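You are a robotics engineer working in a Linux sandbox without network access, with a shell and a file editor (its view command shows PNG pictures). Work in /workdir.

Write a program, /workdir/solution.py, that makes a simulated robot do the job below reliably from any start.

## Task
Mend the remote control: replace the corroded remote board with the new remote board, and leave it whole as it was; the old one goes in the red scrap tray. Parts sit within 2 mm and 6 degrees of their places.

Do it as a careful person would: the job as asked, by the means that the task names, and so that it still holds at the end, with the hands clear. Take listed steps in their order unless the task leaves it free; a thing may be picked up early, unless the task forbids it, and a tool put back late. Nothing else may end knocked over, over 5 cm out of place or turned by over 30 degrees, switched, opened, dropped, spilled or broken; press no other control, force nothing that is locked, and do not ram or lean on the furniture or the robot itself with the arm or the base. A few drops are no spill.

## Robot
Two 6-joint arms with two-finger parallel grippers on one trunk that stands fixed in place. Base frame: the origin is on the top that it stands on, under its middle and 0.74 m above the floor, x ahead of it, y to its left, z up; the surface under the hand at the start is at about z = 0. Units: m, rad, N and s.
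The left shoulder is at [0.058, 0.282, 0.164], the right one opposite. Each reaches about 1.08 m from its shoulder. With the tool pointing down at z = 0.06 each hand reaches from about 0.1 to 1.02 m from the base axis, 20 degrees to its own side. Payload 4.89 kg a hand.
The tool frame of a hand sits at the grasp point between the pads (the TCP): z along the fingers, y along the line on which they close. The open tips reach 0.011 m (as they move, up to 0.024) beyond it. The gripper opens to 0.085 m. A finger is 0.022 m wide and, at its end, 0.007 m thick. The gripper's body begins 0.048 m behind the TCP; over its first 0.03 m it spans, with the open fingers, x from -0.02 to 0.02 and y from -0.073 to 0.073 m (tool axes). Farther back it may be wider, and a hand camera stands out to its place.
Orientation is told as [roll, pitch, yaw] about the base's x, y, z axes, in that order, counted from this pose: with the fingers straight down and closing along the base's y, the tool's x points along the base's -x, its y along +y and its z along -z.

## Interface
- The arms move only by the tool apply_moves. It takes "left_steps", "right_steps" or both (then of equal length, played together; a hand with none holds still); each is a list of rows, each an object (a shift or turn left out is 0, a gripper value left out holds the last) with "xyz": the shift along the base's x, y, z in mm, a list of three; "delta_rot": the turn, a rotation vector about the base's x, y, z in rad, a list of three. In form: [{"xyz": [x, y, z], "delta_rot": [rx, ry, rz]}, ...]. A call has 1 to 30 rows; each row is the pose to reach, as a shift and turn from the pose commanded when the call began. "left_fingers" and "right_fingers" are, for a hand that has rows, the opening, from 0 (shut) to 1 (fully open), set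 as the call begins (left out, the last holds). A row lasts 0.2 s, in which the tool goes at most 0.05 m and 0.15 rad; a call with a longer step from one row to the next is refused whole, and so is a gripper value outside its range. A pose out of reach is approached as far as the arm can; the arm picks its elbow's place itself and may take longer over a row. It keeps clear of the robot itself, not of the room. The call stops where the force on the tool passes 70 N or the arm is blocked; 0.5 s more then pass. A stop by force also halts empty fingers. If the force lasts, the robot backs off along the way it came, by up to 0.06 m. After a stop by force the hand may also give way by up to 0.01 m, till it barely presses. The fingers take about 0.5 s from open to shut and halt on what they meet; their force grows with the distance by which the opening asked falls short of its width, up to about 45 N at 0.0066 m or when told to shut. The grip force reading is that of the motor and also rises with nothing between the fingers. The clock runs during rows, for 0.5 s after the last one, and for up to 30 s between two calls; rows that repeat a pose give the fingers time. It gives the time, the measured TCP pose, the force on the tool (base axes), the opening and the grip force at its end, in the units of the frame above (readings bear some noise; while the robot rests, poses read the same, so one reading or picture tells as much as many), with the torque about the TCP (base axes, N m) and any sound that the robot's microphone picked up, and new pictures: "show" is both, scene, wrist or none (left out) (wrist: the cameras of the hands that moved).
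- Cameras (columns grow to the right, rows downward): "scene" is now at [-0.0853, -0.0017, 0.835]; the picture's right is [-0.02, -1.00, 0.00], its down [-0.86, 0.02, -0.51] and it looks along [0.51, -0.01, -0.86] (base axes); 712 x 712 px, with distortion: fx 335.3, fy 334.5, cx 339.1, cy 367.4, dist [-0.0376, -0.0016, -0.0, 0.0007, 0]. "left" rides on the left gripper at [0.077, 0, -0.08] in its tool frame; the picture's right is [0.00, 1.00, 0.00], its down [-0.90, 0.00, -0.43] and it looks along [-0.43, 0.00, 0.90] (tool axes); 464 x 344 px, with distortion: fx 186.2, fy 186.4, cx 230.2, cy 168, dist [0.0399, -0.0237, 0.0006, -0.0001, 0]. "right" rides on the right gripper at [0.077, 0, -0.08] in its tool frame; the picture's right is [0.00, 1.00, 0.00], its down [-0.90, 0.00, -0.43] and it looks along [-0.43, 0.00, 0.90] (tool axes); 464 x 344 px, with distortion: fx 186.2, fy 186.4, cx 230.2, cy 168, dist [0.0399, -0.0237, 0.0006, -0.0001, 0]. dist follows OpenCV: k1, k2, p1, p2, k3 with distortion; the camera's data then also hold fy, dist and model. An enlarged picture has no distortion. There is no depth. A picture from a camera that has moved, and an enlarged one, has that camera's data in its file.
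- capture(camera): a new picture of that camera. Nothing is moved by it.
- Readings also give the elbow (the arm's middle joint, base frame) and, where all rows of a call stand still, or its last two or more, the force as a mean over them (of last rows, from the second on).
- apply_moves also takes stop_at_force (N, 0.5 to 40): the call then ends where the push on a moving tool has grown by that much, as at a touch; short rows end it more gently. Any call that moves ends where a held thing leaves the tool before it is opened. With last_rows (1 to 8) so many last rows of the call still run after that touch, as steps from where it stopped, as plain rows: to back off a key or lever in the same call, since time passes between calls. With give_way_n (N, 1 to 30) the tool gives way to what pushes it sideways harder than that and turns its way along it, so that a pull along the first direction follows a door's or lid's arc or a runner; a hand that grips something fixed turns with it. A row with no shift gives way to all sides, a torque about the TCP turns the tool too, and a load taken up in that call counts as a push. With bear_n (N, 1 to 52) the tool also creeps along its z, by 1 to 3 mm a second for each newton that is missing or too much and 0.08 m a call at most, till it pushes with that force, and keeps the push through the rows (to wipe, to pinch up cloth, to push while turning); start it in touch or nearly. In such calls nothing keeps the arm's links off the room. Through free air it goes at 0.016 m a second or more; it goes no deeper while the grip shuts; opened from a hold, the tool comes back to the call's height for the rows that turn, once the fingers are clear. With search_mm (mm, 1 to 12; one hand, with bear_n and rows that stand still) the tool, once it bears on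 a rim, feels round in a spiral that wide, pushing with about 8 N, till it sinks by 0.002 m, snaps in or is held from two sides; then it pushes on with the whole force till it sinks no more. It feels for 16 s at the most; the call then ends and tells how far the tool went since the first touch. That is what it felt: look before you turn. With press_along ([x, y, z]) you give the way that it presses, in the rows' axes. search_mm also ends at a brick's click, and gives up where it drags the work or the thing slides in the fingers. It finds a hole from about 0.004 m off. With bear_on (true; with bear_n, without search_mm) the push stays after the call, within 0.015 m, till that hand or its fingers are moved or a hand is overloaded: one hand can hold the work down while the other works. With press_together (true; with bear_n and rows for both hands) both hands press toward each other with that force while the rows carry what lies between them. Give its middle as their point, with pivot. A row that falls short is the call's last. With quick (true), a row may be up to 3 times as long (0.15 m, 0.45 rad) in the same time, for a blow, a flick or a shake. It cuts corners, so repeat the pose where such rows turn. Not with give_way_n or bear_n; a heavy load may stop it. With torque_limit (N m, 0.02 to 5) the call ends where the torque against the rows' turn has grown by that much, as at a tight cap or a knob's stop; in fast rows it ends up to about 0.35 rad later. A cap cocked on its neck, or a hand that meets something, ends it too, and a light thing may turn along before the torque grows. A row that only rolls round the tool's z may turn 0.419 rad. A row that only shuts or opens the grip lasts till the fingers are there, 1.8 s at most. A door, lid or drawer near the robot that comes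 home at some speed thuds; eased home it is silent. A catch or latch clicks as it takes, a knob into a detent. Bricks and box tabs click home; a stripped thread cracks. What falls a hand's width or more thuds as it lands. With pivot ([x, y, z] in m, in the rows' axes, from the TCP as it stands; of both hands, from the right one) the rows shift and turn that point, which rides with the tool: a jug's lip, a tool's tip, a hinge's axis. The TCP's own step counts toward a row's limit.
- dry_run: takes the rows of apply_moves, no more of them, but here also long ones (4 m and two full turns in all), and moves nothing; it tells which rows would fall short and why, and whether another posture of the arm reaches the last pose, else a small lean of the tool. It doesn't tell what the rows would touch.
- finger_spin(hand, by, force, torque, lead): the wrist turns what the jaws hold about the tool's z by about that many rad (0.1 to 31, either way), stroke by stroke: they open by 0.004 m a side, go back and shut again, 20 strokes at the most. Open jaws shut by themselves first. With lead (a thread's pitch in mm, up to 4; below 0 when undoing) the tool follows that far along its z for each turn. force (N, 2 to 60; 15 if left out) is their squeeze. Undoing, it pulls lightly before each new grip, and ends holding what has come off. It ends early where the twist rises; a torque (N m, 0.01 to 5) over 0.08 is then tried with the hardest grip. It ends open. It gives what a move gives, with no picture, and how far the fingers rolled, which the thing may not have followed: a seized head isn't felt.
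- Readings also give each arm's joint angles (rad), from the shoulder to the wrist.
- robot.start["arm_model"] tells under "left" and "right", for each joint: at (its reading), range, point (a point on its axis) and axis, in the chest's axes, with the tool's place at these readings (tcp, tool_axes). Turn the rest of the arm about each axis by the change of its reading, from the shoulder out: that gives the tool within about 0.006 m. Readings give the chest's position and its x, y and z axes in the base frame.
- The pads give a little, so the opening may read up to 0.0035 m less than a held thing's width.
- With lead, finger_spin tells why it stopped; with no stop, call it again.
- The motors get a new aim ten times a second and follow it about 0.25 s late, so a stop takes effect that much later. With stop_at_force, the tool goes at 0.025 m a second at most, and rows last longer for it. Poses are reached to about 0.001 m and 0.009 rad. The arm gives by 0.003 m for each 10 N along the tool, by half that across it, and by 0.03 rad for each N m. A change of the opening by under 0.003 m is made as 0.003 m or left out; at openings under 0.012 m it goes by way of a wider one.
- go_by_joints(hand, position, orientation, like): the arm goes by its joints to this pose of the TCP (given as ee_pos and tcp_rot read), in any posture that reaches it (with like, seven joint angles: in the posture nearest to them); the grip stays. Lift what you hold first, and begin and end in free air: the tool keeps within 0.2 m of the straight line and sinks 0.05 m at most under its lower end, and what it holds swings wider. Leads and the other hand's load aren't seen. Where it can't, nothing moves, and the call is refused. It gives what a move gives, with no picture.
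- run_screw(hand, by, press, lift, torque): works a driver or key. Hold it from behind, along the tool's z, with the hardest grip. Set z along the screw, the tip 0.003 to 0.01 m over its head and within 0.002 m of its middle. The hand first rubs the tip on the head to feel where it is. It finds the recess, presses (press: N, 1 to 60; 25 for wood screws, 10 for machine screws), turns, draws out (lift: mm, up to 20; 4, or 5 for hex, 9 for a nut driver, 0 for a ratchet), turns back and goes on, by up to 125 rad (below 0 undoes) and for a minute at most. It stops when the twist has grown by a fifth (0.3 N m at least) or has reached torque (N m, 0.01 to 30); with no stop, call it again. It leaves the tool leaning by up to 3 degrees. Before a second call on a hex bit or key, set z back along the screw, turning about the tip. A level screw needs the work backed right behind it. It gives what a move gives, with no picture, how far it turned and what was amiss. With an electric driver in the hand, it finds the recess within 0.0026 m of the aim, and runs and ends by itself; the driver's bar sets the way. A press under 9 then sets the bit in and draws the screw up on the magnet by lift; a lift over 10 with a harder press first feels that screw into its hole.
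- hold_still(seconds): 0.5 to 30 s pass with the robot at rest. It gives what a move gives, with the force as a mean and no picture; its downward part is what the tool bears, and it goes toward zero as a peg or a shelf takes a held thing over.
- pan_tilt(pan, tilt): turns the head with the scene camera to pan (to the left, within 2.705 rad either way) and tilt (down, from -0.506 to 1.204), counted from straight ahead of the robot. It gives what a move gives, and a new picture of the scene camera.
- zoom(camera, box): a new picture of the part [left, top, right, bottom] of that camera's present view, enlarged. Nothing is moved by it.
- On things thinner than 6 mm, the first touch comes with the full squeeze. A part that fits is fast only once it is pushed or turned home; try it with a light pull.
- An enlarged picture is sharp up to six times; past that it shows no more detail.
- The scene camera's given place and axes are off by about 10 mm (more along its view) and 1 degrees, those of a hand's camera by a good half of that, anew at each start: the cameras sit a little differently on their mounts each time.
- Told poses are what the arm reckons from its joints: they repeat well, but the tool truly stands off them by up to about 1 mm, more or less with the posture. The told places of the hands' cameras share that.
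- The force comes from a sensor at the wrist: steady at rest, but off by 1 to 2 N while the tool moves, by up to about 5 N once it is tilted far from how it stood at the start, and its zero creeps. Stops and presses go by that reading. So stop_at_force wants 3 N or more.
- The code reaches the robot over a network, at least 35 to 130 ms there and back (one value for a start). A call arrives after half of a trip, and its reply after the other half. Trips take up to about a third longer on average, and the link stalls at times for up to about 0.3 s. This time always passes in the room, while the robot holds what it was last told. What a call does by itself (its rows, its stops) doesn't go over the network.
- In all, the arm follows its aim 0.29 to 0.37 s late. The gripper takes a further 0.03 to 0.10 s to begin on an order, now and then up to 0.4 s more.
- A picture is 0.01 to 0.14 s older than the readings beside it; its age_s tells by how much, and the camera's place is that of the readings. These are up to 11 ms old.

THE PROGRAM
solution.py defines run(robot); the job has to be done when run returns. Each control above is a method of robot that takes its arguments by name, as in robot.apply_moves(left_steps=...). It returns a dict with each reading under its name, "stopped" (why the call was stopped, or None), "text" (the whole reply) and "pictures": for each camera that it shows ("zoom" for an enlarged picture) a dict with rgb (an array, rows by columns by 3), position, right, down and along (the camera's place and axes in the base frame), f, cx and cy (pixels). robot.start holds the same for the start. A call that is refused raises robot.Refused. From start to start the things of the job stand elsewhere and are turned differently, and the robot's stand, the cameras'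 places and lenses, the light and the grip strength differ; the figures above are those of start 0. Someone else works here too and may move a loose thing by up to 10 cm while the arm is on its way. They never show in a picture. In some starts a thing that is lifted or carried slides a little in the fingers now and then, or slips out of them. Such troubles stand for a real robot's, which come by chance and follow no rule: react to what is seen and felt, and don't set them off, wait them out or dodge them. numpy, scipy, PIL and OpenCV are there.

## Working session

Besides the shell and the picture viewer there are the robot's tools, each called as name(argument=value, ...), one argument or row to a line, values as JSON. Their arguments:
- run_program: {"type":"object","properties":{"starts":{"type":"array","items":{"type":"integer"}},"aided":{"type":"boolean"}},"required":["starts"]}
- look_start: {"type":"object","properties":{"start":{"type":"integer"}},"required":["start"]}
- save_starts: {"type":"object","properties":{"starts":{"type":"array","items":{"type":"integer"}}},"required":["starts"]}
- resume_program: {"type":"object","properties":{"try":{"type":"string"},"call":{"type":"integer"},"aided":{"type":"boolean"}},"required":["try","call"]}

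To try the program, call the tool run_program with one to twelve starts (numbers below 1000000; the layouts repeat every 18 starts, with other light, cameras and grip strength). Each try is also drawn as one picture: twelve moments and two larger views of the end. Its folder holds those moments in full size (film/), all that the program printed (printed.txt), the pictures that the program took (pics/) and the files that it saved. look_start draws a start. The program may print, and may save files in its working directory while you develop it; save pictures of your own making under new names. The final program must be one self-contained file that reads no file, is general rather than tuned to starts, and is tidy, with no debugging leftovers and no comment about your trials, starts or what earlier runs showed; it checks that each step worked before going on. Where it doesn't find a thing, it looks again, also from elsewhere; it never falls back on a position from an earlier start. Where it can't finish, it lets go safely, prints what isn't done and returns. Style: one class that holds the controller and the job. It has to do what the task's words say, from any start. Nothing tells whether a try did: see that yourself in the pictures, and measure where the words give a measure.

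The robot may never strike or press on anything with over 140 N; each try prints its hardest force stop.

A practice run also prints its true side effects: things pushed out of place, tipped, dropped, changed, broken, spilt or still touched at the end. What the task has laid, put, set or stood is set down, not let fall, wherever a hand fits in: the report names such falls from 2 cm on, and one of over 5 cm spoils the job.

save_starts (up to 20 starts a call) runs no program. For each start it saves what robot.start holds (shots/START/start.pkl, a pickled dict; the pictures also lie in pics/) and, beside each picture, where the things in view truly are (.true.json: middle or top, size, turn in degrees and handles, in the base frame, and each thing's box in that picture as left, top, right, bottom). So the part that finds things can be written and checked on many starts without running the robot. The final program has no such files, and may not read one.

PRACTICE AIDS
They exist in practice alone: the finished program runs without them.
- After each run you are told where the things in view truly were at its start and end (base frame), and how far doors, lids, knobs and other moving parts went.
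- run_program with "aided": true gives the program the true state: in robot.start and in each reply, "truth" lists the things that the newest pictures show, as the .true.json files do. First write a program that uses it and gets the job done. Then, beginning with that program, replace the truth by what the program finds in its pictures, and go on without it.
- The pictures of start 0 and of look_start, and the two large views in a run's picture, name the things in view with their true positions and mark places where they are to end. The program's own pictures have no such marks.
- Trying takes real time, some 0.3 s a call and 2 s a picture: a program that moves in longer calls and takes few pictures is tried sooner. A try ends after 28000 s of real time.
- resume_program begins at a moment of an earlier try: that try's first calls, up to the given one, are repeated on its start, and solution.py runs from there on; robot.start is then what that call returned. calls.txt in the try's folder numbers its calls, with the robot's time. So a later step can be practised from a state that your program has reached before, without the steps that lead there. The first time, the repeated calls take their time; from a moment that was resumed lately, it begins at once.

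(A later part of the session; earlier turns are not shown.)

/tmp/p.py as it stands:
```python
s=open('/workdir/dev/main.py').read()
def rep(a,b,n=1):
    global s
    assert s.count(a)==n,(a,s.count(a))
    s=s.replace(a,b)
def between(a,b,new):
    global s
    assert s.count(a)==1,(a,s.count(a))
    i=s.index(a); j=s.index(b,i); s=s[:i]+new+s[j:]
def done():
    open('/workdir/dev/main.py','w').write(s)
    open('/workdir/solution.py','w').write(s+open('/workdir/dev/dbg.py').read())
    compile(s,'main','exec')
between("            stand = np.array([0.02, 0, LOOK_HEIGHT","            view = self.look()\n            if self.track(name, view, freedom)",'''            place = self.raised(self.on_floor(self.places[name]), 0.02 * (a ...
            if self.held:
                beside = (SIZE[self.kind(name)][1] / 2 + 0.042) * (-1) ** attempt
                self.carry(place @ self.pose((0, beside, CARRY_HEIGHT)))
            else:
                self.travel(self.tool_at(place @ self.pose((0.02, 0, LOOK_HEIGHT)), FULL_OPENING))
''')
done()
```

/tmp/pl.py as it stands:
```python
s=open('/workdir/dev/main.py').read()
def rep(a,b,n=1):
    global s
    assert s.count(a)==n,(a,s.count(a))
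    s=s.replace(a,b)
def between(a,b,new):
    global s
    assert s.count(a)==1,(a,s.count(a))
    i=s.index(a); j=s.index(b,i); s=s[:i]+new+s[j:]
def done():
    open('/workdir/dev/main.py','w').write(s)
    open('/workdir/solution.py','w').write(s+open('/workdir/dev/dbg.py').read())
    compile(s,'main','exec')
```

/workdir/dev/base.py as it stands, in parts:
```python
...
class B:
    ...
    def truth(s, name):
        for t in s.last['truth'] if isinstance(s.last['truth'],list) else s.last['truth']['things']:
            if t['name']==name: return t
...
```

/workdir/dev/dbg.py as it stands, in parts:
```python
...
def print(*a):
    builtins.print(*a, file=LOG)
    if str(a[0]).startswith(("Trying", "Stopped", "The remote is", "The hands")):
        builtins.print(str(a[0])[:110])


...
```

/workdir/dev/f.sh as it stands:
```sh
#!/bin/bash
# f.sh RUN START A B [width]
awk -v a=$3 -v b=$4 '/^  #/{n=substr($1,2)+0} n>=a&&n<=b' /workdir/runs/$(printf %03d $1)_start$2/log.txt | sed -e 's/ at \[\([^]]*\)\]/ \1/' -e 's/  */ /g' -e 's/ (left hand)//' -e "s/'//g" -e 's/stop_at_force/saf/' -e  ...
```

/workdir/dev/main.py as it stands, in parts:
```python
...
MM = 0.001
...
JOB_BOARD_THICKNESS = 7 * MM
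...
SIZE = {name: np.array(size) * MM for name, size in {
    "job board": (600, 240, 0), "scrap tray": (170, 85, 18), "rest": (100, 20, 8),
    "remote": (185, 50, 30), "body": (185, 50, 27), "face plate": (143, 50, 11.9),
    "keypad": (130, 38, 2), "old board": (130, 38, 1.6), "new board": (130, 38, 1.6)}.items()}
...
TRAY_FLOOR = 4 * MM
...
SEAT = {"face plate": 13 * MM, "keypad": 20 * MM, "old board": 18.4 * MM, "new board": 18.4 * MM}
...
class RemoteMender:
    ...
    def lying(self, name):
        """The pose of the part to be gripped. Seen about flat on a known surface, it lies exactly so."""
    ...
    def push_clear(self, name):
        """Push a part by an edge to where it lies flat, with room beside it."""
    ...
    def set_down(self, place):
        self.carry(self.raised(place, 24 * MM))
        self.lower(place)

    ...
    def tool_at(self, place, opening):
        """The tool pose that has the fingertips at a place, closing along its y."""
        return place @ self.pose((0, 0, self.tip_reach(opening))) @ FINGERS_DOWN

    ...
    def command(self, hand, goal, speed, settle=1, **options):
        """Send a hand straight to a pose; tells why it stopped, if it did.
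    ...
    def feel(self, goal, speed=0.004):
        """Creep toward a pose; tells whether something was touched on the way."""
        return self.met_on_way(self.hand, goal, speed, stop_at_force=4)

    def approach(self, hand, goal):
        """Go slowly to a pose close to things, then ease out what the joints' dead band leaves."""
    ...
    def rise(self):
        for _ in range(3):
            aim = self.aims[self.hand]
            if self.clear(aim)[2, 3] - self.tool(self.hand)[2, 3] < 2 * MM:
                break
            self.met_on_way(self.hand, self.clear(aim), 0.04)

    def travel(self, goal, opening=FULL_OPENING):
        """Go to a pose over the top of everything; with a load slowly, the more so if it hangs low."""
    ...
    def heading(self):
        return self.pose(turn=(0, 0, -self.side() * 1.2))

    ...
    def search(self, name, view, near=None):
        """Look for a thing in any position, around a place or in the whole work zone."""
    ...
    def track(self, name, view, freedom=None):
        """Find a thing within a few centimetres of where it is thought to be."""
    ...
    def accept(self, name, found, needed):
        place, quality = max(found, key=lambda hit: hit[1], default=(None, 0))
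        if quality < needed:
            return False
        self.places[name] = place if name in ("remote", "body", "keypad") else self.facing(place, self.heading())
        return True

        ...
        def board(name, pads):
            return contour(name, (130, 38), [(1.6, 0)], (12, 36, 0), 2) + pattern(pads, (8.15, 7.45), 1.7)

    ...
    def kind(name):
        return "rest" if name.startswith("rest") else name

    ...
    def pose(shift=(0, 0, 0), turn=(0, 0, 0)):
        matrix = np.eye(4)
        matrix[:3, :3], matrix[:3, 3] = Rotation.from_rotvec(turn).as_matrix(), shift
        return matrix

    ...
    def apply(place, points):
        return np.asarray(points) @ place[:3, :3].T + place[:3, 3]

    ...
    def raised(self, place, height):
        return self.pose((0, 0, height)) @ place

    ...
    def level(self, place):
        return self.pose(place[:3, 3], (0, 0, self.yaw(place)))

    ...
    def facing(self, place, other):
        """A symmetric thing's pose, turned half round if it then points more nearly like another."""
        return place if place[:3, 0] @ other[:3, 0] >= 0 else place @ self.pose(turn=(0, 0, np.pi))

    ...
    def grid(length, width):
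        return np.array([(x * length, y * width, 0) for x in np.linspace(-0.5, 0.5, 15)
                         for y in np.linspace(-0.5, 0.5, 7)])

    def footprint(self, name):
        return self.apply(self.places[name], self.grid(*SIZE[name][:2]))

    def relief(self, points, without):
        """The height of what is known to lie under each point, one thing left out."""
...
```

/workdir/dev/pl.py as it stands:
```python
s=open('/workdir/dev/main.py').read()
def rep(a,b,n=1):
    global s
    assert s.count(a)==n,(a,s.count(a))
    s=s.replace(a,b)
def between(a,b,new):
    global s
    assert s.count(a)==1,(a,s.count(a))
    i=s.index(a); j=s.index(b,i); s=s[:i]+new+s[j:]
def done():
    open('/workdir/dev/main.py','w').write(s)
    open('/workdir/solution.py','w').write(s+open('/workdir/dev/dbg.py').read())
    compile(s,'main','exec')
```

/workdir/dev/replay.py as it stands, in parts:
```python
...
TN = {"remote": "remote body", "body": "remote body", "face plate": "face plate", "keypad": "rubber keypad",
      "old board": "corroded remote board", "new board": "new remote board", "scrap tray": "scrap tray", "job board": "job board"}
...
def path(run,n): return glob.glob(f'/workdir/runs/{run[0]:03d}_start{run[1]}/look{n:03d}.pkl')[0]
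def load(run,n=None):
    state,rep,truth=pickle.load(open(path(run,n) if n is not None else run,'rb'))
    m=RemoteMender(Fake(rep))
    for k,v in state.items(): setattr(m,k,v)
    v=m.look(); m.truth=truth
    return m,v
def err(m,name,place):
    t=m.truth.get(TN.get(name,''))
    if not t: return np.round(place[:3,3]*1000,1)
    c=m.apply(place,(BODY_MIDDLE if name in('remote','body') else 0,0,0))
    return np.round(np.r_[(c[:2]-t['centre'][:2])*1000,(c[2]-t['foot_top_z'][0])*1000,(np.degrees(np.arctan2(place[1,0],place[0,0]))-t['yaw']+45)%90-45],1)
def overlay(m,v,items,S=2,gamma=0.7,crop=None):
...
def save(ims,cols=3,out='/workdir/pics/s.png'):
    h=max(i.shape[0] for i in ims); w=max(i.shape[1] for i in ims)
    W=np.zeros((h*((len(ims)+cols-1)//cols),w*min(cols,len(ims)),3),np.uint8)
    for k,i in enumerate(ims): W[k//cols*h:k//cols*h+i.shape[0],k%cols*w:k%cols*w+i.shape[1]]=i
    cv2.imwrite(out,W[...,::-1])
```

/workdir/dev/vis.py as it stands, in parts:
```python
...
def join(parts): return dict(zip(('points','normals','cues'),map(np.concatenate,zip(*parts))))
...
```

run_program(
  starts=[27,28,29,30,32,33,35,37],
  aided=true,
)

```text
start 27: the program ran to its end; ended at 399 s after 241 calls; force stops 0; side effects: none; picture: runs/050_start27/film.png
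truly, at the start (base frame, m): remote body middle [0.305, 0.049, 0.02], turned -116.0 degrees; new remote board middle [0.423, -0.212, 0.016], turned -90.0 degrees; rubber keypad middle [0.314, 0.067, 0.032], turned -116.0 degrees; face plate middle [0.314, 0.067, 0.026], turned -116.0 degrees; red scrap tray top [0.356, 0.208, 0.011], turned 90.0 degrees; remote control leaflet middle [0.619, 0.057, 0.133], turned -89.0 degrees; job board middle [0.347, -0.002, 0.008], turned -90.0 degrees; blue t-shirt middle [0.504, 0.651, 0.046], its own corners (two of the hem, then the upper outer ends) [[0.461, 0.553, 0.002], [0.48, 0.585, 0.001], [0.544, 0.555, 0.03], [0.529, 0.555, 0.004]], the middle of its top edge [0.525, 0.71, 0.079], 13% lying open
truly, at the end (base frame, m): remote body middle [0.304, 0.049, 0.02], turned -116.0 degrees; new remote board middle [0.423, -0.212, 0.016], turned -90.0 degrees; rubber keypad middle [0.367, 0.047, 0.012], turned -112.0 degrees; face plate middle [0.272, -0.214, 0.013], turned -90.0 degrees; corroded remote board middle [0.313, 0.067, 0.026], turned -116.0 degrees; red scrap tray top [0.356, 0.208, 0.011], turned 90.0 degrees; blue t-shirt middle [0.504, 0.651, 0.046], its own corners (two of the hem, then the upper outer ends) [[0.461, 0.553, 0.002], [0.48, 0.585, 0.001], [0.544, 0.555, 0.03], [0.529, 0.555, 0.004]], the middle of its top edge [0.525, 0.71, 0.079], 13% lying open; scrap tray middle [0.356, 0.208, 0.016], turned -90.0 degrees
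drop keypad by rest 1 #155 ok 21
drop keypad by rest 1 #180 ok 16
drop keypad by scrap tray #200 ok 18
drop keypad by body #222 [Stopped cannot find the keypad]

start 28: the program ran to its end; ended at 311 s after 170 calls; force stops 0; side effects: none; picture: runs/050_start28/film.png
truly, at the start (base frame, m): remote body middle [0.328, 0.01, 0.02], turned -87.0 degrees; new remote board middle [0.427, -0.192, 0.016], turned -91.0 degrees; rubber keypad middle [0.327, 0.03, 0.032], turned -87.0 degrees; face plate middle [0.327, 0.03, 0.026], turned -87.0 degrees; red scrap tray top [0.367, 0.228, 0.011], turned 89.0 degrees; remote control leaflet middle [0.616, -0.061, 0.133], turned -90.0 degrees; scrap tray middle [0.367, 0.228, 0.016], turned -91.0 degrees; job board middle [0.354, 0.019, 0.008], turned -91.0 degrees
truly, at the end (base frame, m): remote body middle [0.329, 0.01, 0.02], turned -87.0 degrees; new remote board middle [0.427, -0.192, 0.016], turned -91.0 degrees; rubber keypad middle [0.386, 0.021, 0.012], turned -88.0 degrees; face plate middle [0.278, -0.191, 0.013], turned -91.0 degrees; corroded remote board middle [0.328, 0.03, 0.026], turned -87.0 degrees; red scrap tray top [0.367, 0.228, 0.011], turned 89.0 degrees; blue t-shirt middle [0.504, 0.651, 0.046], its own corners (two of the hem, then the upper outer ends) [[0.461, 0.553, 0.002], [0.48, 0.585, 0.001], [0.544, 0.555, 0.03], [0.529, 0.555, 0.004]], the middle of its top edge [0.525, 0.71, 0.079], 13% lying open; scrap tray middle [0.367, 0.228, 0.016], turned -91.0 degrees
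drop keypad by body #151 [Stopped cannot find the keypad]

start 29: the program ran to its end; ended at 478 s after 287 calls; force stops 0; side effects: rc body is still touched; picture: runs/050_start29/film.png
truly, at the start (base frame, m): remote body middle [0.296, -0.051, 0.02], turned -83.0 degrees; new remote board middle [0.422, -0.211, 0.016], turned -90.0 degrees; rubber keypad middle [0.294, -0.031, 0.032], turned -83.0 degrees; face plate middle [0.294, -0.031, 0.026], turned -83.0 degrees; red scrap tray top [0.356, 0.208, 0.011], turned 90.0 degrees; remote control leaflet middle [0.61, -0.07, 0.133], turned -88.0 degrees; scrap tray middle [0.356, 0.208, 0.016], turned -90.0 degrees; job board middle [0.347, -0.002, 0.008], turned -90.0 degrees
truly, at the end (base frame, m): remote body middle [0.32, -0.075, 0.02], turned -88.0 degrees; new remote board middle [0.422, -0.216, 0.016], turned -90.0 degrees; rubber keypad middle [0.349, -0.232, 0.02], turned -87.0 degrees; face plate middle [0.274, -0.232, 0.013], turned -90.0 degrees; corroded remote board middle [0.365, -0.049, 0.008], turned -86.0 degrees; red scrap tray top [0.356, 0.204, 0.011], turned 90.0 degrees; job board middle [0.347, -0.007, 0.008], turned -90.0 degrees; remote control leaflet middle [0.61, -0.07, 0.133], turned -88.0 degrees; scrap tray middle [0.356, 0.204, 0.016], turned -90.0 degrees
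drop old board by body #156 [he old board had to be pushed clear first.] [he old board had to be pushed clear first.] [ row's line, as far along as the tool got.] [he old board had to be pushed clear first.] [ row's line, as far along as the tool got.] [ row's line, as far along as the tool got.] [ row's line, as far along as the tool got.] [he old board had to be pushed clear first.] [ row's line, as far along as the tool got.] [ row's line, as far along as the tool got.] [ row's line, as far along as the tool got.] [he old board had to be pushed clear first.] [ row's line, as far along as the tool got.] [ row's line, as far along as the tool got.] [Stopped could not take]

start 30: the program ran to its end; ended at 569 s after 304 calls; force stops 0; side effects: rc keys is still touched; picture: runs/050_start30/film.png
truly, at the start (base frame, m): remote body middle [0.335, -0.053, 0.02], turned -66.0 degrees; new remote board middle [0.442, -0.197, 0.016], turned -85.0 degrees; rubber keypad middle [0.326, -0.035, 0.032], turned -66.0 degrees; face plate middle [0.326, -0.035, 0.026], turned -66.0 degrees; red scrap tray top [0.344, 0.216, 0.011], turned 95.0 degrees; remote control leaflet middle [0.62, 0.07, 0.133], turned -91.0 degrees; scrap tray middle [0.344, 0.216, 0.016], turned -85.0 degrees; job board middle [0.35, 0.006, 0.008], turned -85.0 degrees
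truly, at the end (base frame, m): remote body middle [0.333, -0.053, 0.02], turned -65.0 degrees; new remote board middle [0.442, -0.197, 0.016], turned -85.0 degrees; rubber keypad middle [0.292, -0.209, 0.02], turned -85.0 degrees; face plate middle [0.409, -0.009, 0.013], turned -86.0 degrees; corroded remote board middle [0.324, -0.209, 0.017], turned -85.0 degrees; red scrap tray top [0.344, 0.216, 0.011], turned 95.0 degrees; job board middle [0.35, 0.006, 0.008], turned -85.0 degrees; remote control leaflet middle [0.62, 0.07, 0.133], turned -91.0 degrees; scrap tray middle [0.344, 0.216, 0.016], turned -85.0 degrees
drop old board by rest 2 #158 ok 15
drop old board by rest 1 #176 [ row's line, as far along as the tool got.] [ row's line, as far along as the tool got.] [ row's line, as far along as the tool got.] [ row's line, as far along as the tool got.] [ row's line, as far along as the tool got.] [ row's line, as far along as the tool got.] [ row's line, as far along as the tool got.] [ row's line, as far along as the tool got.] [ row's line, as far along as the tool got.] [ row's line, as far along as the tool got.] [ row's line, as far along as the tool got.] [ row's line, as far along as the tool got.] [ row's line, as far along as the tool got.] [ row's line, as far along as the tool got.] [Stopped could not take]

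start 32: the program ran to its end; ended at 598 s after 310 calls; force stops 0; side effects: none; picture: runs/050_start32/film.png
truly, at the start (base frame, m): remote body middle [0.299, -0.008, 0.02], turned -88.0 degrees; new remote board middle [0.444, -0.156, 0.016], turned -86.0 degrees; rubber keypad middle [0.298, 0.012, 0.032], turned -88.0 degrees; face plate middle [0.298, 0.012, 0.026], turned -88.0 degrees; red scrap tray top [0.347, 0.258, 0.011], turned 94.0 degrees; remote control leaflet middle [0.617, 0.072, 0.133], turned -89.0 degrees; scrap tray middle [0.347, 0.258, 0.016], turned -86.0 degrees; job board middle [0.353, 0.048, 0.008], turned -86.0 degrees
truly, at the end (base frame, m): remote body middle [0.3, -0.008, 0.02], turned -88.0 degrees; new remote board middle [0.444, -0.156, 0.016], turned -86.0 degrees; rubber keypad middle [0.349, 0.177, 0.012], turned -180.0 degrees; face plate middle [0.297, -0.181, 0.013], turned -86.0 degrees; corroded remote board middle [0.299, 0.013, 0.026], turned -88.0 degrees; red scrap tray top [0.347, 0.258, 0.011], turned 94.0 degrees; scrap tray middle [0.347, 0.258, 0.016], turned -86.0 degrees; blue t-shirt middle [0.504, 0.701, 0.046], its own corners (two of the hem, then the upper outer ends) [[0.461, 0.603, 0.002], [0.48, 0.635, 0.001], [0.544, 0.605, 0.03], [0.529, 0.605, 0.004]], the middle of its top edge [0.525, 0.76, 0.079], 13% lying open; remote control leaflet middle [0.617, 0.072, 0.133], turned -89.0 degrees
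drop keypad by body #150 ok 15
drop keypad by body #169 [ the fingers did not close on the keypad.] [ the fingers did not close on the keypad.] ok 51
drop keypad by rest 2 #224 ok 16
drop keypad by scrap tray #244 [Stopped cannot find the keypad]

start 33: the program ran to its end; ended at 536 s after 316 calls; force stops 0; side effects: none; picture: runs/050_start33/film.png
truly, at the start (base frame, m): remote body middle [0.324, 0.004, 0.02], turned -123.0 degrees; new remote board middle [0.405, -0.195, 0.016], turned -95.0 degrees; rubber keypad middle [0.334, 0.02, 0.032], turned -123.0 degrees; face plate middle [0.334, 0.02, 0.026], turned -123.0 degrees; red scrap tray top [0.376, 0.229, 0.011], turned 85.0 degrees; remote control leaflet middle [0.617, 0.009, 0.133], turned -93.0 degrees; scrap tray middle [0.376, 0.229, 0.016], turned -95.0 degrees; job board middle [0.348, 0.02, 0.008], turned -95.0 degrees
truly, at the end (base frame, m): remote body middle [0.301, -0.019, 0.02], turned -125.0 degrees; new remote board middle [0.404, -0.197, 0.016], turned -95.0 degrees; rubber keypad middle [0.329, -0.191, 0.02], turned -94.0 degrees; face plate middle [0.24, -0.202, 0.013], turned -95.0 degrees; corroded remote board middle [0.316, -0.084, 0.008], turned -124.0 degrees; red scrap tray top [0.375, 0.227, 0.011], turned 85.0 degrees; job board middle [0.347, 0.019, 0.008], turned -95.0 degrees; remote control leaflet middle [0.617, 0.009, 0.133], turned -93.0 degrees; scrap tray middle [0.375, 0.227, 0.016], turned -95.0 degrees
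drop old board by body #145 [he old board had to be pushed clear first.] [he old board had to be pushed clear first.] [he old board had to be pushed clear first.] [he old board had to be pushed clear first.] [he old board had to be pushed clear first.] [he old board had to be pushed clear first.] [he old board had to be pushed clear first.] [he old board had to be pushed clear first.] [he old board had to be pushed clear first.] [he old board had to be pushed clear first.] [he old board had to be pushed clear first.] [he old board had to be pushed clear first.] [he old board had to be pushed clear first.] [he old board had to be pushed clear first.] [Stopped could not take]

start 35: the program ran to its end; ended at 292 s after 173 calls; force stops 0; side effects: none; picture: runs/050_start35/film.png
truly, at the start (base frame, m): remote body middle [0.329, -0.027, 0.02], turned -79.0 degrees; new remote board middle [0.437, -0.195, 0.016], turned -88.0 degrees; rubber keypad middle [0.325, -0.008, 0.032], turned -79.0 degrees; face plate middle [0.325, -0.008, 0.026], turned -79.0 degrees; red scrap tray top [0.356, 0.222, 0.011], turned 92.0 degrees; remote control leaflet middle [0.603, 0.001, 0.133], turned -89.0 degrees; scrap tray middle [0.356, 0.222, 0.016], turned -88.0 degrees; job board middle [0.354, 0.012, 0.008], turned -88.0 degrees
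truly, at the end (base frame, m): remote body middle [0.327, -0.028, 0.02], turned -79.0 degrees; new remote board middle [0.437, -0.195, 0.016], turned -88.0 degrees; rubber keypad middle [0.323, -0.008, 0.032], turned -78.0 degrees; face plate middle [0.424, 0.153, 0.013], turned 1.0 degrees; corroded remote board middle [0.323, -0.008, 0.026], turned -78.0 degrees; red scrap tray top [0.356, 0.222, 0.011], turned 92.0 degrees; remote control leaflet middle [0.647, -0.005, 0.133], turned -92.0 degrees; scrap tray middle [0.356, 0.222, 0.016], turned -88.0 degrees; job board middle [0.354, 0.012, 0.008], turned -88.0 degrees
drop face plate by scrap tray #97 [e face plate had to be pushed clear first.] [e face plate had to be pushed clear first.] [e face plate had to be pushed clear first.] [e face plate had to be pushed clear first.] [ row's line, as far along as the tool got.] [ row's line, as far along as the tool got.] [ row's line, as far along as the tool got.] [ row's line, as far along as the tool got.] [ row's line, as far along as the tool got.] [ row's line, as far along as the tool got.] [ row's line, as far along as the tool got.] [ row's line, as far along as the tool got.] [ row's line, as far along as the tool got.] [ row's line, as far along as the tool got.] [Stopped could not take]

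start 37: the program ran to its end; ended at 335 s after 181 calls; force stops 0; side effects: none; picture: runs/050_start37/film.png
truly, at the start (base frame, m): remote body middle [0.338, 0.059, 0.02], turned -130.0 degrees; new remote board middle [0.386, -0.205, 0.016], turned -98.0 degrees; rubber keypad middle [0.351, 0.074, 0.032], turned -130.0 degrees; face plate middle [0.351, 0.074, 0.026], turned -130.0 degrees; red scrap tray top [0.381, 0.22, 0.011], turned 82.0 degrees; remote control leaflet middle [0.625, 0.015, 0.133], turned -90.0 degrees; scrap tray middle [0.381, 0.22, 0.016], turned -98.0 degrees; job board middle [0.341, 0.014, 0.008], turned -98.0 degrees
truly, at the end (base frame, m): remote body middle [0.338, 0.059, 0.02], turned -131.0 degrees; new remote board middle [0.385, -0.205, 0.016], turned -98.0 degrees; rubber keypad middle [0.311, -0.196, 0.02], turned -98.0 degrees; face plate middle [0.237, -0.185, 0.013], turned -98.0 degrees; corroded remote board middle [0.362, -0.27, 0.017], turned -94.0 degrees; red scrap tray top [0.381, 0.22, 0.011], turned 82.0 degrees; job board middle [0.341, 0.014, 0.008], turned -98.0 degrees; remote control leaflet middle [0.625, 0.015, 0.133], turned -90.0 degrees
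drop old board by rest 0 #155 [he old board had to be pushed clear first.] [Stopped cannot find the old board]
```

```bash
cd /workdir; cat > /tmp/a.py <<'EOF'
import sys,re; sys.path.insert(0,'/workdir/dev')
from replay import *
ims=[]
for st,n0,name in ((27,222,"keypad"),(28,151,"keypad"),(32,244,"keypad"),(29,156,"old board"),(30,176,"old board"),(33,145,"old board"),(35,97,"face plate"),(37,155,"old board"),(32,169,"keypad")):
    ns=sorted(int(f[-7:-4]) for f in glob.glob(f'/workdir/runs/050_start{st}/look*.pkl'))
    n=[k for k in ns if k>n0][0]
    m,v=load((50,st),n)
    ok=m.track(name,v) or m.search(name,v,m.places[name])
    t=m.truth[TN[name]]
    print(st,n,ok,err(m,name,m.places[name]),round(np.degrees(np.arccos(m.places[name][2,2]))),t["tilt"],t["foot_top_z"])
    ims.append(overlay(m,v,[(name,m.places[name])] if ok else [],S=1))
save(ims)
EOF
python /tmp/a.py
```

```text
27 226 False [-27.4   9.8   0.4   1.8] 0 180 [0.007, 0.017]
28 155 False [-24.4   1.2   0.2   1.4] 0 180 [0.007, 0.017]
32 248 False [ 1.4 15.3  0.3  0.8] 0 180 [0.007, 0.017]
29 160 True [-0.3  0.8  8.2  0.2] 29 29 [0.007, 0.027]
30 180 False [-10.6   2.6  -0.1  -7.9] 0 29 [0.007, 0.027]
33 149 True [-1.4 -0.6  7.  -0. ] 25 25 [0.007, 0.024]
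35 101 True [-1.9  0.9 -0.7 -0.5] 1 0 [0.007, 0.019]
37 159 True [-0.8 -1.1 -1.3 -0.2] 0 0 [0.017, 0.018]
32 173 True [-0.9  0.3  7.1 -0.3] 20 20 [0.007, 0.031]
```

View /workdir/pics/s.png

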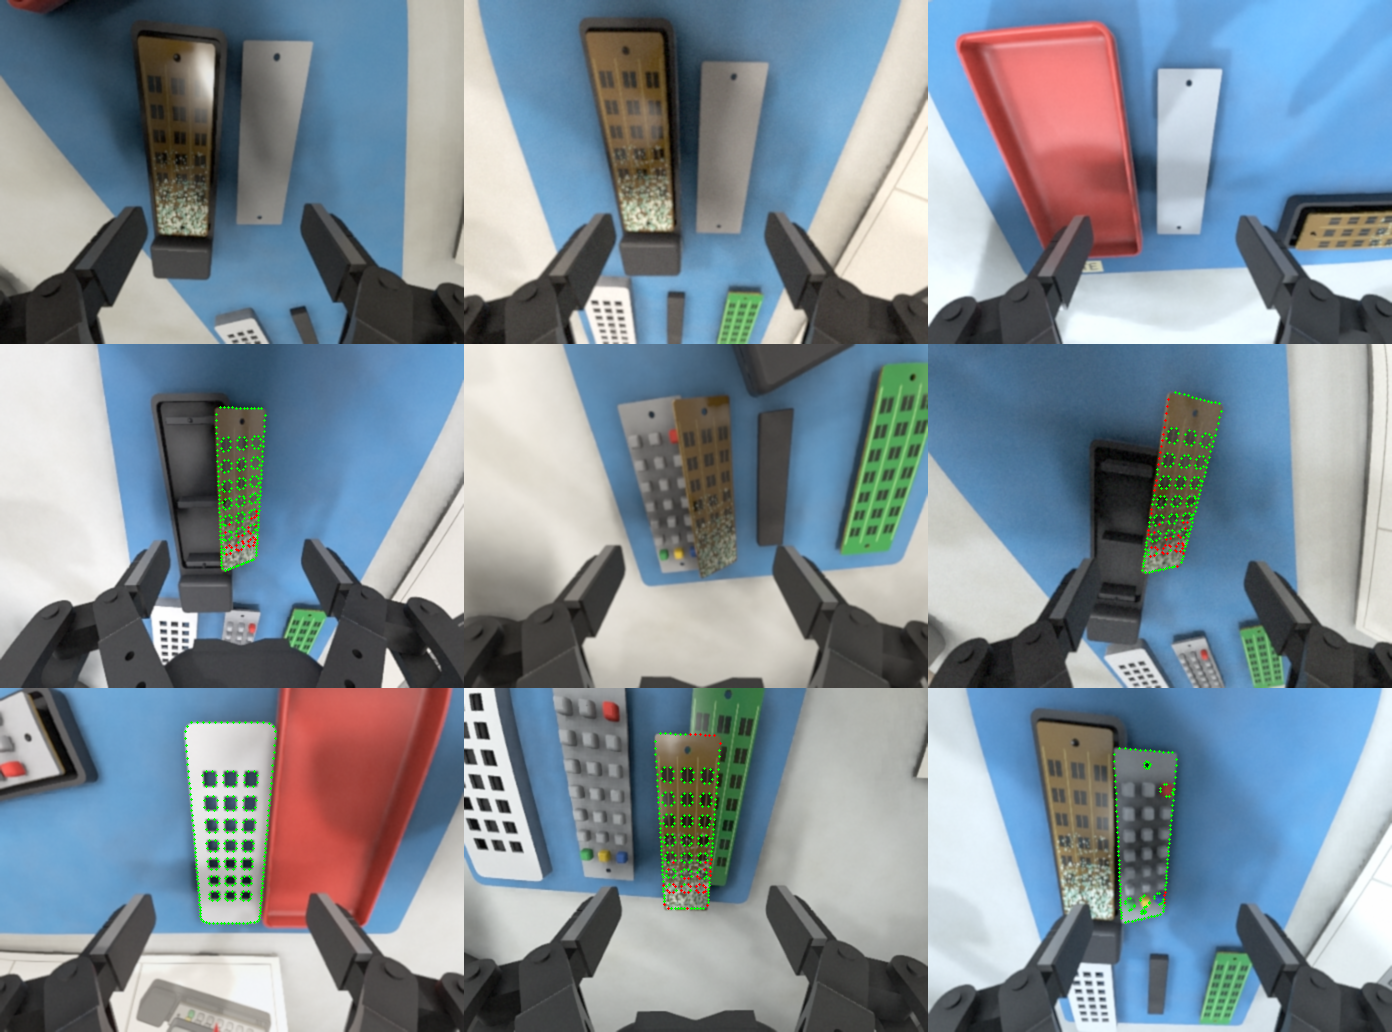

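```bash
cd /workdir; dev/f.sh 50 30 176 203 135; echo; dev/f.sh 50 29 160 172 135
```

```text
 #176 284s l n1 [0.3138 -0.193 0.069] [0.007 0.004 -1.621] F[-0.2 -0.5 -0.2] w0.0441 g0.0 
===== take
 #177 286s l n3 [0.3136 -0.1926 0.0796] [0.007 0.004 -1.621] F[-0.4 -0.4 -0.3] w0.0441 g0.1 
 #178 287s l n2 [0.3119 -0.2266 0.0793] [0.0 0.003 -1.621] F[-0.1 -0.1 0.4] w0.0852 g0.0 {left_fingers: 1.0} 
 #179 289s l n3 [0.3109 -0.2266 0.0697] [0.0 0.003 -1.621] F[-0.2 -0.3 0.1] w0.0852 g0.0 {saf: 7} 
 #180 289s l n1 [0.3109 -0.2266 0.0698] [0.0 0.003 -1.621] F[0.2 -0.3 0.4] w0.0852 g0.1 {show: wrist} 
 REJECT [0.36 0.15 0.08 0.36] old board 321.5 -209.1 15.1 yaw -85.5 tilt 29.1 | ERR xy [-1.5 -0.1] z 8.1 yaw -0.5 (tilt 29)
 REJECT [0.37 0.35 0.33 0.15] old board 441. -197.4 14.9 yaw -85.8 tilt 0.2 | ERR xy [118. 11.6] z 7.9 yaw -0.8 (tilt 29)
 #181 294s l n3 [0.3109 -0.2267 0.0794] [0.0 0.003 -1.621] F[-0.6 -0.2 -0.3] w0.0852 g0.1 
 #182 297s l n15 [0.3002 0.0006 0.3201] [0.003 0.0 0.004] F[-0.1 -0.8 -0.2] w0.0852 g0.1 {left_fingers: 1.0} 
 #183 298s l n1 [0.3002 0.0004 0.3201] [0.005 0.0 0.002] F[-0.3 -0.5 -0.4] w0.0852 g0.1 {show: wrist} 
 REJECT [0.37 0.36 0.19 0.18] old board 434.2 -193.6 17.9 yaw -84.8 tilt 1.6 | ERR xy [111.2 15.4] z 10.9 yaw 0.2 (tilt 29)
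 #184 302s l n7 [0.2998 0.1991 0.3198] [0.0 0.0 0.002] F[-0.2 -0.2 -0.1] w0.0852 g0.1 {left_fingers: 1.0} 
 #185 303s l n1 [0.2999 0.1991 0.3198] [0.0 0.0 0.002] F[-0.2 -0.4 0.0] w0.0852 g0.0 {show: wrist} 
 REJECT [0.34 0.28 0.23 0.17] old board 432.5 -187. 20.2 yaw -85.1 tilt 1.2 | ERR xy [109.5 22. ] z 13.2 yaw -0.1 (tilt 29)
 #186 307s l n13 [0.2995 -0.2001 0.3194] [0.002 0.0 0.002] F[0.1 -0.2 0.4] w0.0852 g0.1 {left_fingers: 1.0} 
 #187 308s l n1 [0.2996 -0.1999 0.3195] [0.002 0.0 0.002] F[0.0 -0.1 0.5] w0.0852 g0.1 {show: wrist} 
 REJECT [0.36 0.18 0.17 0.17] old board 436.5 -195.8 13.5 yaw -85.8 tilt 0.7 | ERR xy [113.5 13.2] z 6.5 yaw -0.8 (tilt 29)
 #188 311s l n2 [0.3004 -0.1997 0.3402] [0.002 0.0 0.002] F[-0.1 -0.5 0.5] w0.0852 g0.1 
 #189 315s l n20 [0.5003 0.4201 0.3404] [0.0 -0.002 0.002] F[-0.3 -0.2 0.1] w0.0852 g0.0 
 #190 pan_tilt 
 #191 zoom 
 REJECT [0.53 0.17 0.17 0.17] old board 426. -209.8 16.9 yaw -85.1 tilt 1.2 | ERR xy [103. -0.8] z 9.9 yaw -0.1 (tilt 29)
 #192 pan_tilt 
 #193 zoom 
 ACCEPT [0.6 0.17 0.17 0.17] old board 428.6 -211.8 18.8 yaw -85.2 tilt 1.0 | ERR xy [105.6 -2.8] z 11.8 yaw -0.2 (tilt 29)
 #194 325s l n21 [0.4302 -0.2319 0.0897] [0.0 0.0 -1.489] F[-0.3 0.2 0.0] w0.0852 g0.0 {left_fingers: 1.0} 
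 #195 326s l n1 [0.4301 -0.232 0.0898] [0.0 0.0 -1.487] F[-0.1 0.3 0.2] w0.0852 g0.1 {show: wrist} 
 REJECT [0.5 0.5 0.35 0.5] old board 441. -197.2 14.5 yaw -85.5 tilt 0.3 | ERR xy [118. 11.8] z 7.5 yaw -0.5 (tilt 29)
 ACCEPT [0.54 0.41 0.25 0.25] old board 320.4 -209.1 14. yaw -85.0 tilt 27.8 | ERR xy [-2.6 -0.1] z 7.0 yaw -0.0 (tilt 29)
 #196 330s l n5 [0.322 -0.2291 0.1094] [0.0 0.0 -1.487] F[-0.4 -0.4 0.4] w0.0852 g0.2 {left_fingers: 1.0} 
 #197 331s l n1 [0.3222 -0.2291 0.1093] [-0.002 0.0 -1.489] F[0.1 -0.4 0.3] w0.0852 g0.1 {show: wrist} 
 ACCEPT [0.42 0.34 0.34 0.31] old board 321.7 -208.8 14.5 yaw -85.5 tilt 28.7 | ERR xy [-1.3 0.2] z 7.5 yaw -0.5 (tilt 29)
 #198 336s l n15 [0.2913 -0.2119 0.0803] [0.002 0.002 0.082] F[0.3 -0.4 0.4] w0.0525 g0.0 {left_fingers: 0.61} 
 #199 338s l n7 [0.2912 -0.2109 0.0539] [0.002 0.002 0.081] F[-0.5 -0.2 0.2] w0.0525 g0.0 {saf: 7} 
 #200 340s l n6 [0.2911 -0.212 0.0453] [0.0 0.002 0.081] F[-0.3 -0.2 1.0] w0.0525 g0.2 {saf: 7} [row 6: F
Trying again to take: row 6: F
 #201 342s l n6 [0.291 -0.2115 0.0796] [0.002 0.002 0.081] F[0.1 -0.4 0.0] w0.0525 g0.1 
 #202 345s l n15 [0.3237 -0.2296 0.0793] [-0.002 0.003 -1.497] F[-0.4 0.4 0.5] w0.0852 g0.1 {left_fingers: 1.0} 
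 #203 346s l n3 [0.3231 -0.2286 0.0691] [-0.002 0.003 -1.496] F[-0.2 -0.1 -0.1] w0.0852 g0.1 {saf: 7} 

 #160 272s l n1 [0.3245 -0.0446 0.0698] [-0.001 -0.001 -1.447] F[-0.2 0.1 -0.1] w0.0852 g0.0 {show: wrist} 
 ACCEPT [0.51 0.26 0.23 0.51] old board 326.7 -26.2 15.2 yaw -82.8 tilt 29.0 | ERR xy [-0.3 0.8] z 8.2 yaw 0.2 (tilt 29)
 #161 274s l n3 [0.3247 -0.0446 0.08] [-0.001 -0.001 -1.447] F[0.2 -0.2 -0.4] w0.0852 g0.0 
 #162 278s l n15 [0.2956 -0.0295 0.0791] [0.0 -0.005 0.113] F[-0.1 0.0 0.0] w0.0524 g0.0 {left_fingers: 0.61} 
 #163 280s l n6 [0.2962 -0.0302 0.0574] [0.0 0.004 0.121] F[-0.3 -0.1 0.4] w0.0524 g0.0 {saf: 7} 
 #164 282s l n6 [0.2961 -0.0297 0.0433] [0.002 0.004 0.121] F[-0.1 -0.4 0.2] w0.0524 g0.1 {saf: 7} 
 #165 285s l n10 [0.2959 -0.0297 0.0365] [0.0 0.004 0.121] F[-0.2 0.2 0.2] w0.0524 g0.0 {saf: 4} 
 #166 287s l n10 [0.3292 -0.0254 0.0367] [0.0 -0.003 0.119] F[-1.0 -0.4 0.0] w0.0524 g0.0 {saf: 8} 
 #167 288s l n2 [0.327 -0.0263 0.0365] [0.0 -0.003 0.119] F[-0.2 -0.6 0.1] w0.0524 g0.0 
 #168 291s l n7 [0.3268 -0.026 0.0792] [0.0 -0.003 0.119] F[0.0 -0.1 -0.6] w0.0524 g0.1 
Trying again to take: the old board had to be pushed clear first.
 #169 294s l n15 [0.3592 -0.0421 0.0797] [-0.004 0.0 -1.446] F[-0.5 -0.3 -0.4] w0.0852 g0.1 {left_fingers: 1.0} 
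 #170 296s l n4 [0.359 -0.0422 0.0692] [-0.002 0.0 -1.446] F[-0.3 -0.3 0.1] w0.0852 g0.1 {saf: 7} 
 #171 297s l n1 [0.359 -0.0421 0.0692] [-0.004 0.0 -1.446] F[-0.4 0.1 0.2] w0.0852 g0.0 {show: wrist} 
 ACCEPT [0.54 0.39 0.21 0.54] old board 359. -22.6 12.7 yaw -85.6 tilt 22.4 | ERR xy [-0. 0.4] z 5.7 yaw 0.4 (tilt 22)
 #172 300s l n3 [0.3589 -0.042 0.0793] [-0.004 0.0 -1.446] F[-0.3 0.0 -0.4] w0.0852 g0.0 
```

```bash
cd /workdir; cat dev/pl.py - > /tmp/p.py <<'EOF'
between("    def push_clear(","    def set_down(",'''    def push_clear(self, name):
        """Push a part off what it leans on, or out to where the fingers have room beside it."""
        _, start, opening, shift, end = min(self.pushes(name), key=lambda push: push[0])
        tool = self.tool_at(self.facing(start, self.heading()), opening)
        self.travel(self.raised(tool, 16 * MM), opening)
        self.approach(self.hand, self.raised(tool, 4 * MM))
        # The fingertips go right down on a floor, but stay just over anything that stands on it.
        self.feel(self.raised(tool, 0.6 * MM if start[2, 3] > self.floor + 5 * MM else -3 * MM))
        self.places[name] = end
        self.command(self.hand, self.pose(shift + 4 * MM * start[:3, 0]) @ self.aims[self.hand], 0.02, stop_at_force=4)
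        self.command(self.hand, self.pose(-3 * MM * start[:3, 0]) @ self.aims[self.hand], 0.02)
        self.rise()

    def pushes(self, name):
        """Ways to push a part: the cost, where the fingers start, their opening and shift, and its end pose.

        A push that goes aslant against an end swings that end aside.
        """
        place = self.lying(name)
        length, width, height = SIZE[name]
        outline, fingers = self.grid(length, width), self.grid(0.04, width + 0.03)
        underside = self.apply(place, outline)[:, 2]
        for quarter, aslant in ((0, 0), (0, 0.6), (0, -0.6), (2, 0), (2, 0.6), (2, -0.6), (1, 0), (3, 0)):
            deep, opening = (width, 0.05) if quarter % 2 else (length, 0.0 if aslant else 0.014)
            edge = place @ self.pose(turn=(0, 0, quarter * np.pi / 2)) @ self.pose((-deep / 2, 0, height))
            start = self.level(edge) @ self.pose((-15 * MM, 0, 0))
            tips = self.apply(start, self.grid(0.024, opening + 0.018))
            start[2, 3] = self.relief(tips, name).max()
            cost = 3.0 * (start[2, 3] > edge[2, 3] - MM) - 60 * (edge - place)[2, 3]
            for far in np.arange(0.01, 0.111, 0.01):
                shift = start[:3, :3] @ (far * np.cos(aslant), far * np.sin(aslant), 0)
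                swing = far * np.sin(aslant)
                end = self.pose(shift - swing / 2 * start[:3, 1]) @ self.level(place) @ self.pose(turn=(0, 0, -swing / length))
                under = self.relief(self.apply(end, outline), name)
                cost += np.mean(self.relief(tips + shift, name) > start[2, 3] + MM) + np.mean(under > underside + 3 * MM)
                heights = np.r_[under, self.relief(self.apply(end, fingers), name)]
                uneven = np.mean(np.abs(heights - max(self.floor, np.median(under))) > MM)
                if far > 0.025:
                    yield cost + 3 * uneven + far, start, opening, shift, end

''')
rep('''        for level in (SEAT[name], 0, TRAY_FLOOR, SIZE["rest"][2], -JOB_BOARD_THICKNESS):
            if -2.2 * MM < place[2, 3] - self.floor - level < 1.2 * MM:
                place[2, 3] = self.floor + level
        return place
''','''        for level in (self.floor + SEAT[name], self.relief(self.footprint(name), name).max()):
            if -2.2 * MM < place[2, 3] - level < 1.2 * MM:
                return self.raised(place, level - place[2, 3])
        return place
''')
rep('''            local[:, 2] = SIZE[self.kind(name)][2]
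''','''            local[:, 2] = KEYS_HEIGHT if name == "keypad" else SIZE[self.kind(name)][2]
''')
rep("KEY_PITCH = 14.5 * MM\n","KEY_PITCH, KEYS_HEIGHT = 14.5 * MM, 10 * MM\n")
rep('''    def accept(self, name, found, needed):
''','''    def accept(self, name, found, needed):
        """Take the best fit as the thing's place, if it is good enough and is not the other board."""
        twin = self.places.get({"old board": "new board", "new board": "old board"}.get(name))
        found = [hit for hit in found if twin is None or norm((hit[0] - twin)[:2, 3]) > 0.3 * SIZE[name][1]
                 or hit[1] > 0.75]
''')
done()
EOF
python /tmp/p.py; grep -n "relief(" dev/main.py
```

```text
337:        for level in (self.floor + SEAT[name], self.relief(self.footprint(name), name).max()):
349:        return max(grip.tips, (self.relief(points, name) - points[:, 2]).max() + 0.3 * MM)
387:            start[2, 3] = self.relief(tips, name).max()
393:                under = self.relief(self.apply(end, outline), name)
394:                cost += np.mean(self.relief(tips + shift, name) > start[2, 3] + MM) + np.mean(under > underside + 3 * MM)
395:                heights = np.r_[under, self.relief(self.apply(end, fingers), name)]
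1087:    def relief(self, points, without):
```

```bash
cd /workdir; cat dev/pl.py - > /tmp/p.py <<'EOF'
rep('''        for level in (self.floor + SEAT[name], self.relief''','''        for level in (self.floor + SEAT[name], self.floor, self.relief''')
done()
EOF
python /tmp/p.py; cat > dev/mkdrop.sh <<'EOF'
#!/bin/bash
cd /workdir; (cat dev/main.py dev/dbg.py; echo "SEED=$1; PART=$2"; cat dev/droptest.py) | sed 's/builtins.print(str(a\[0\])\[:110\])/builtins.print("[" + " ".join(str(a[0]).split(":")[-1].split()[-4:]) + "]", end=" ")/' > solution.py
EOF
chmod +x dev/mkdrop.sh; dev/mkdrop.sh 0 '["old board","old board","old board","face plate"]'
```

```text
(no output)
```

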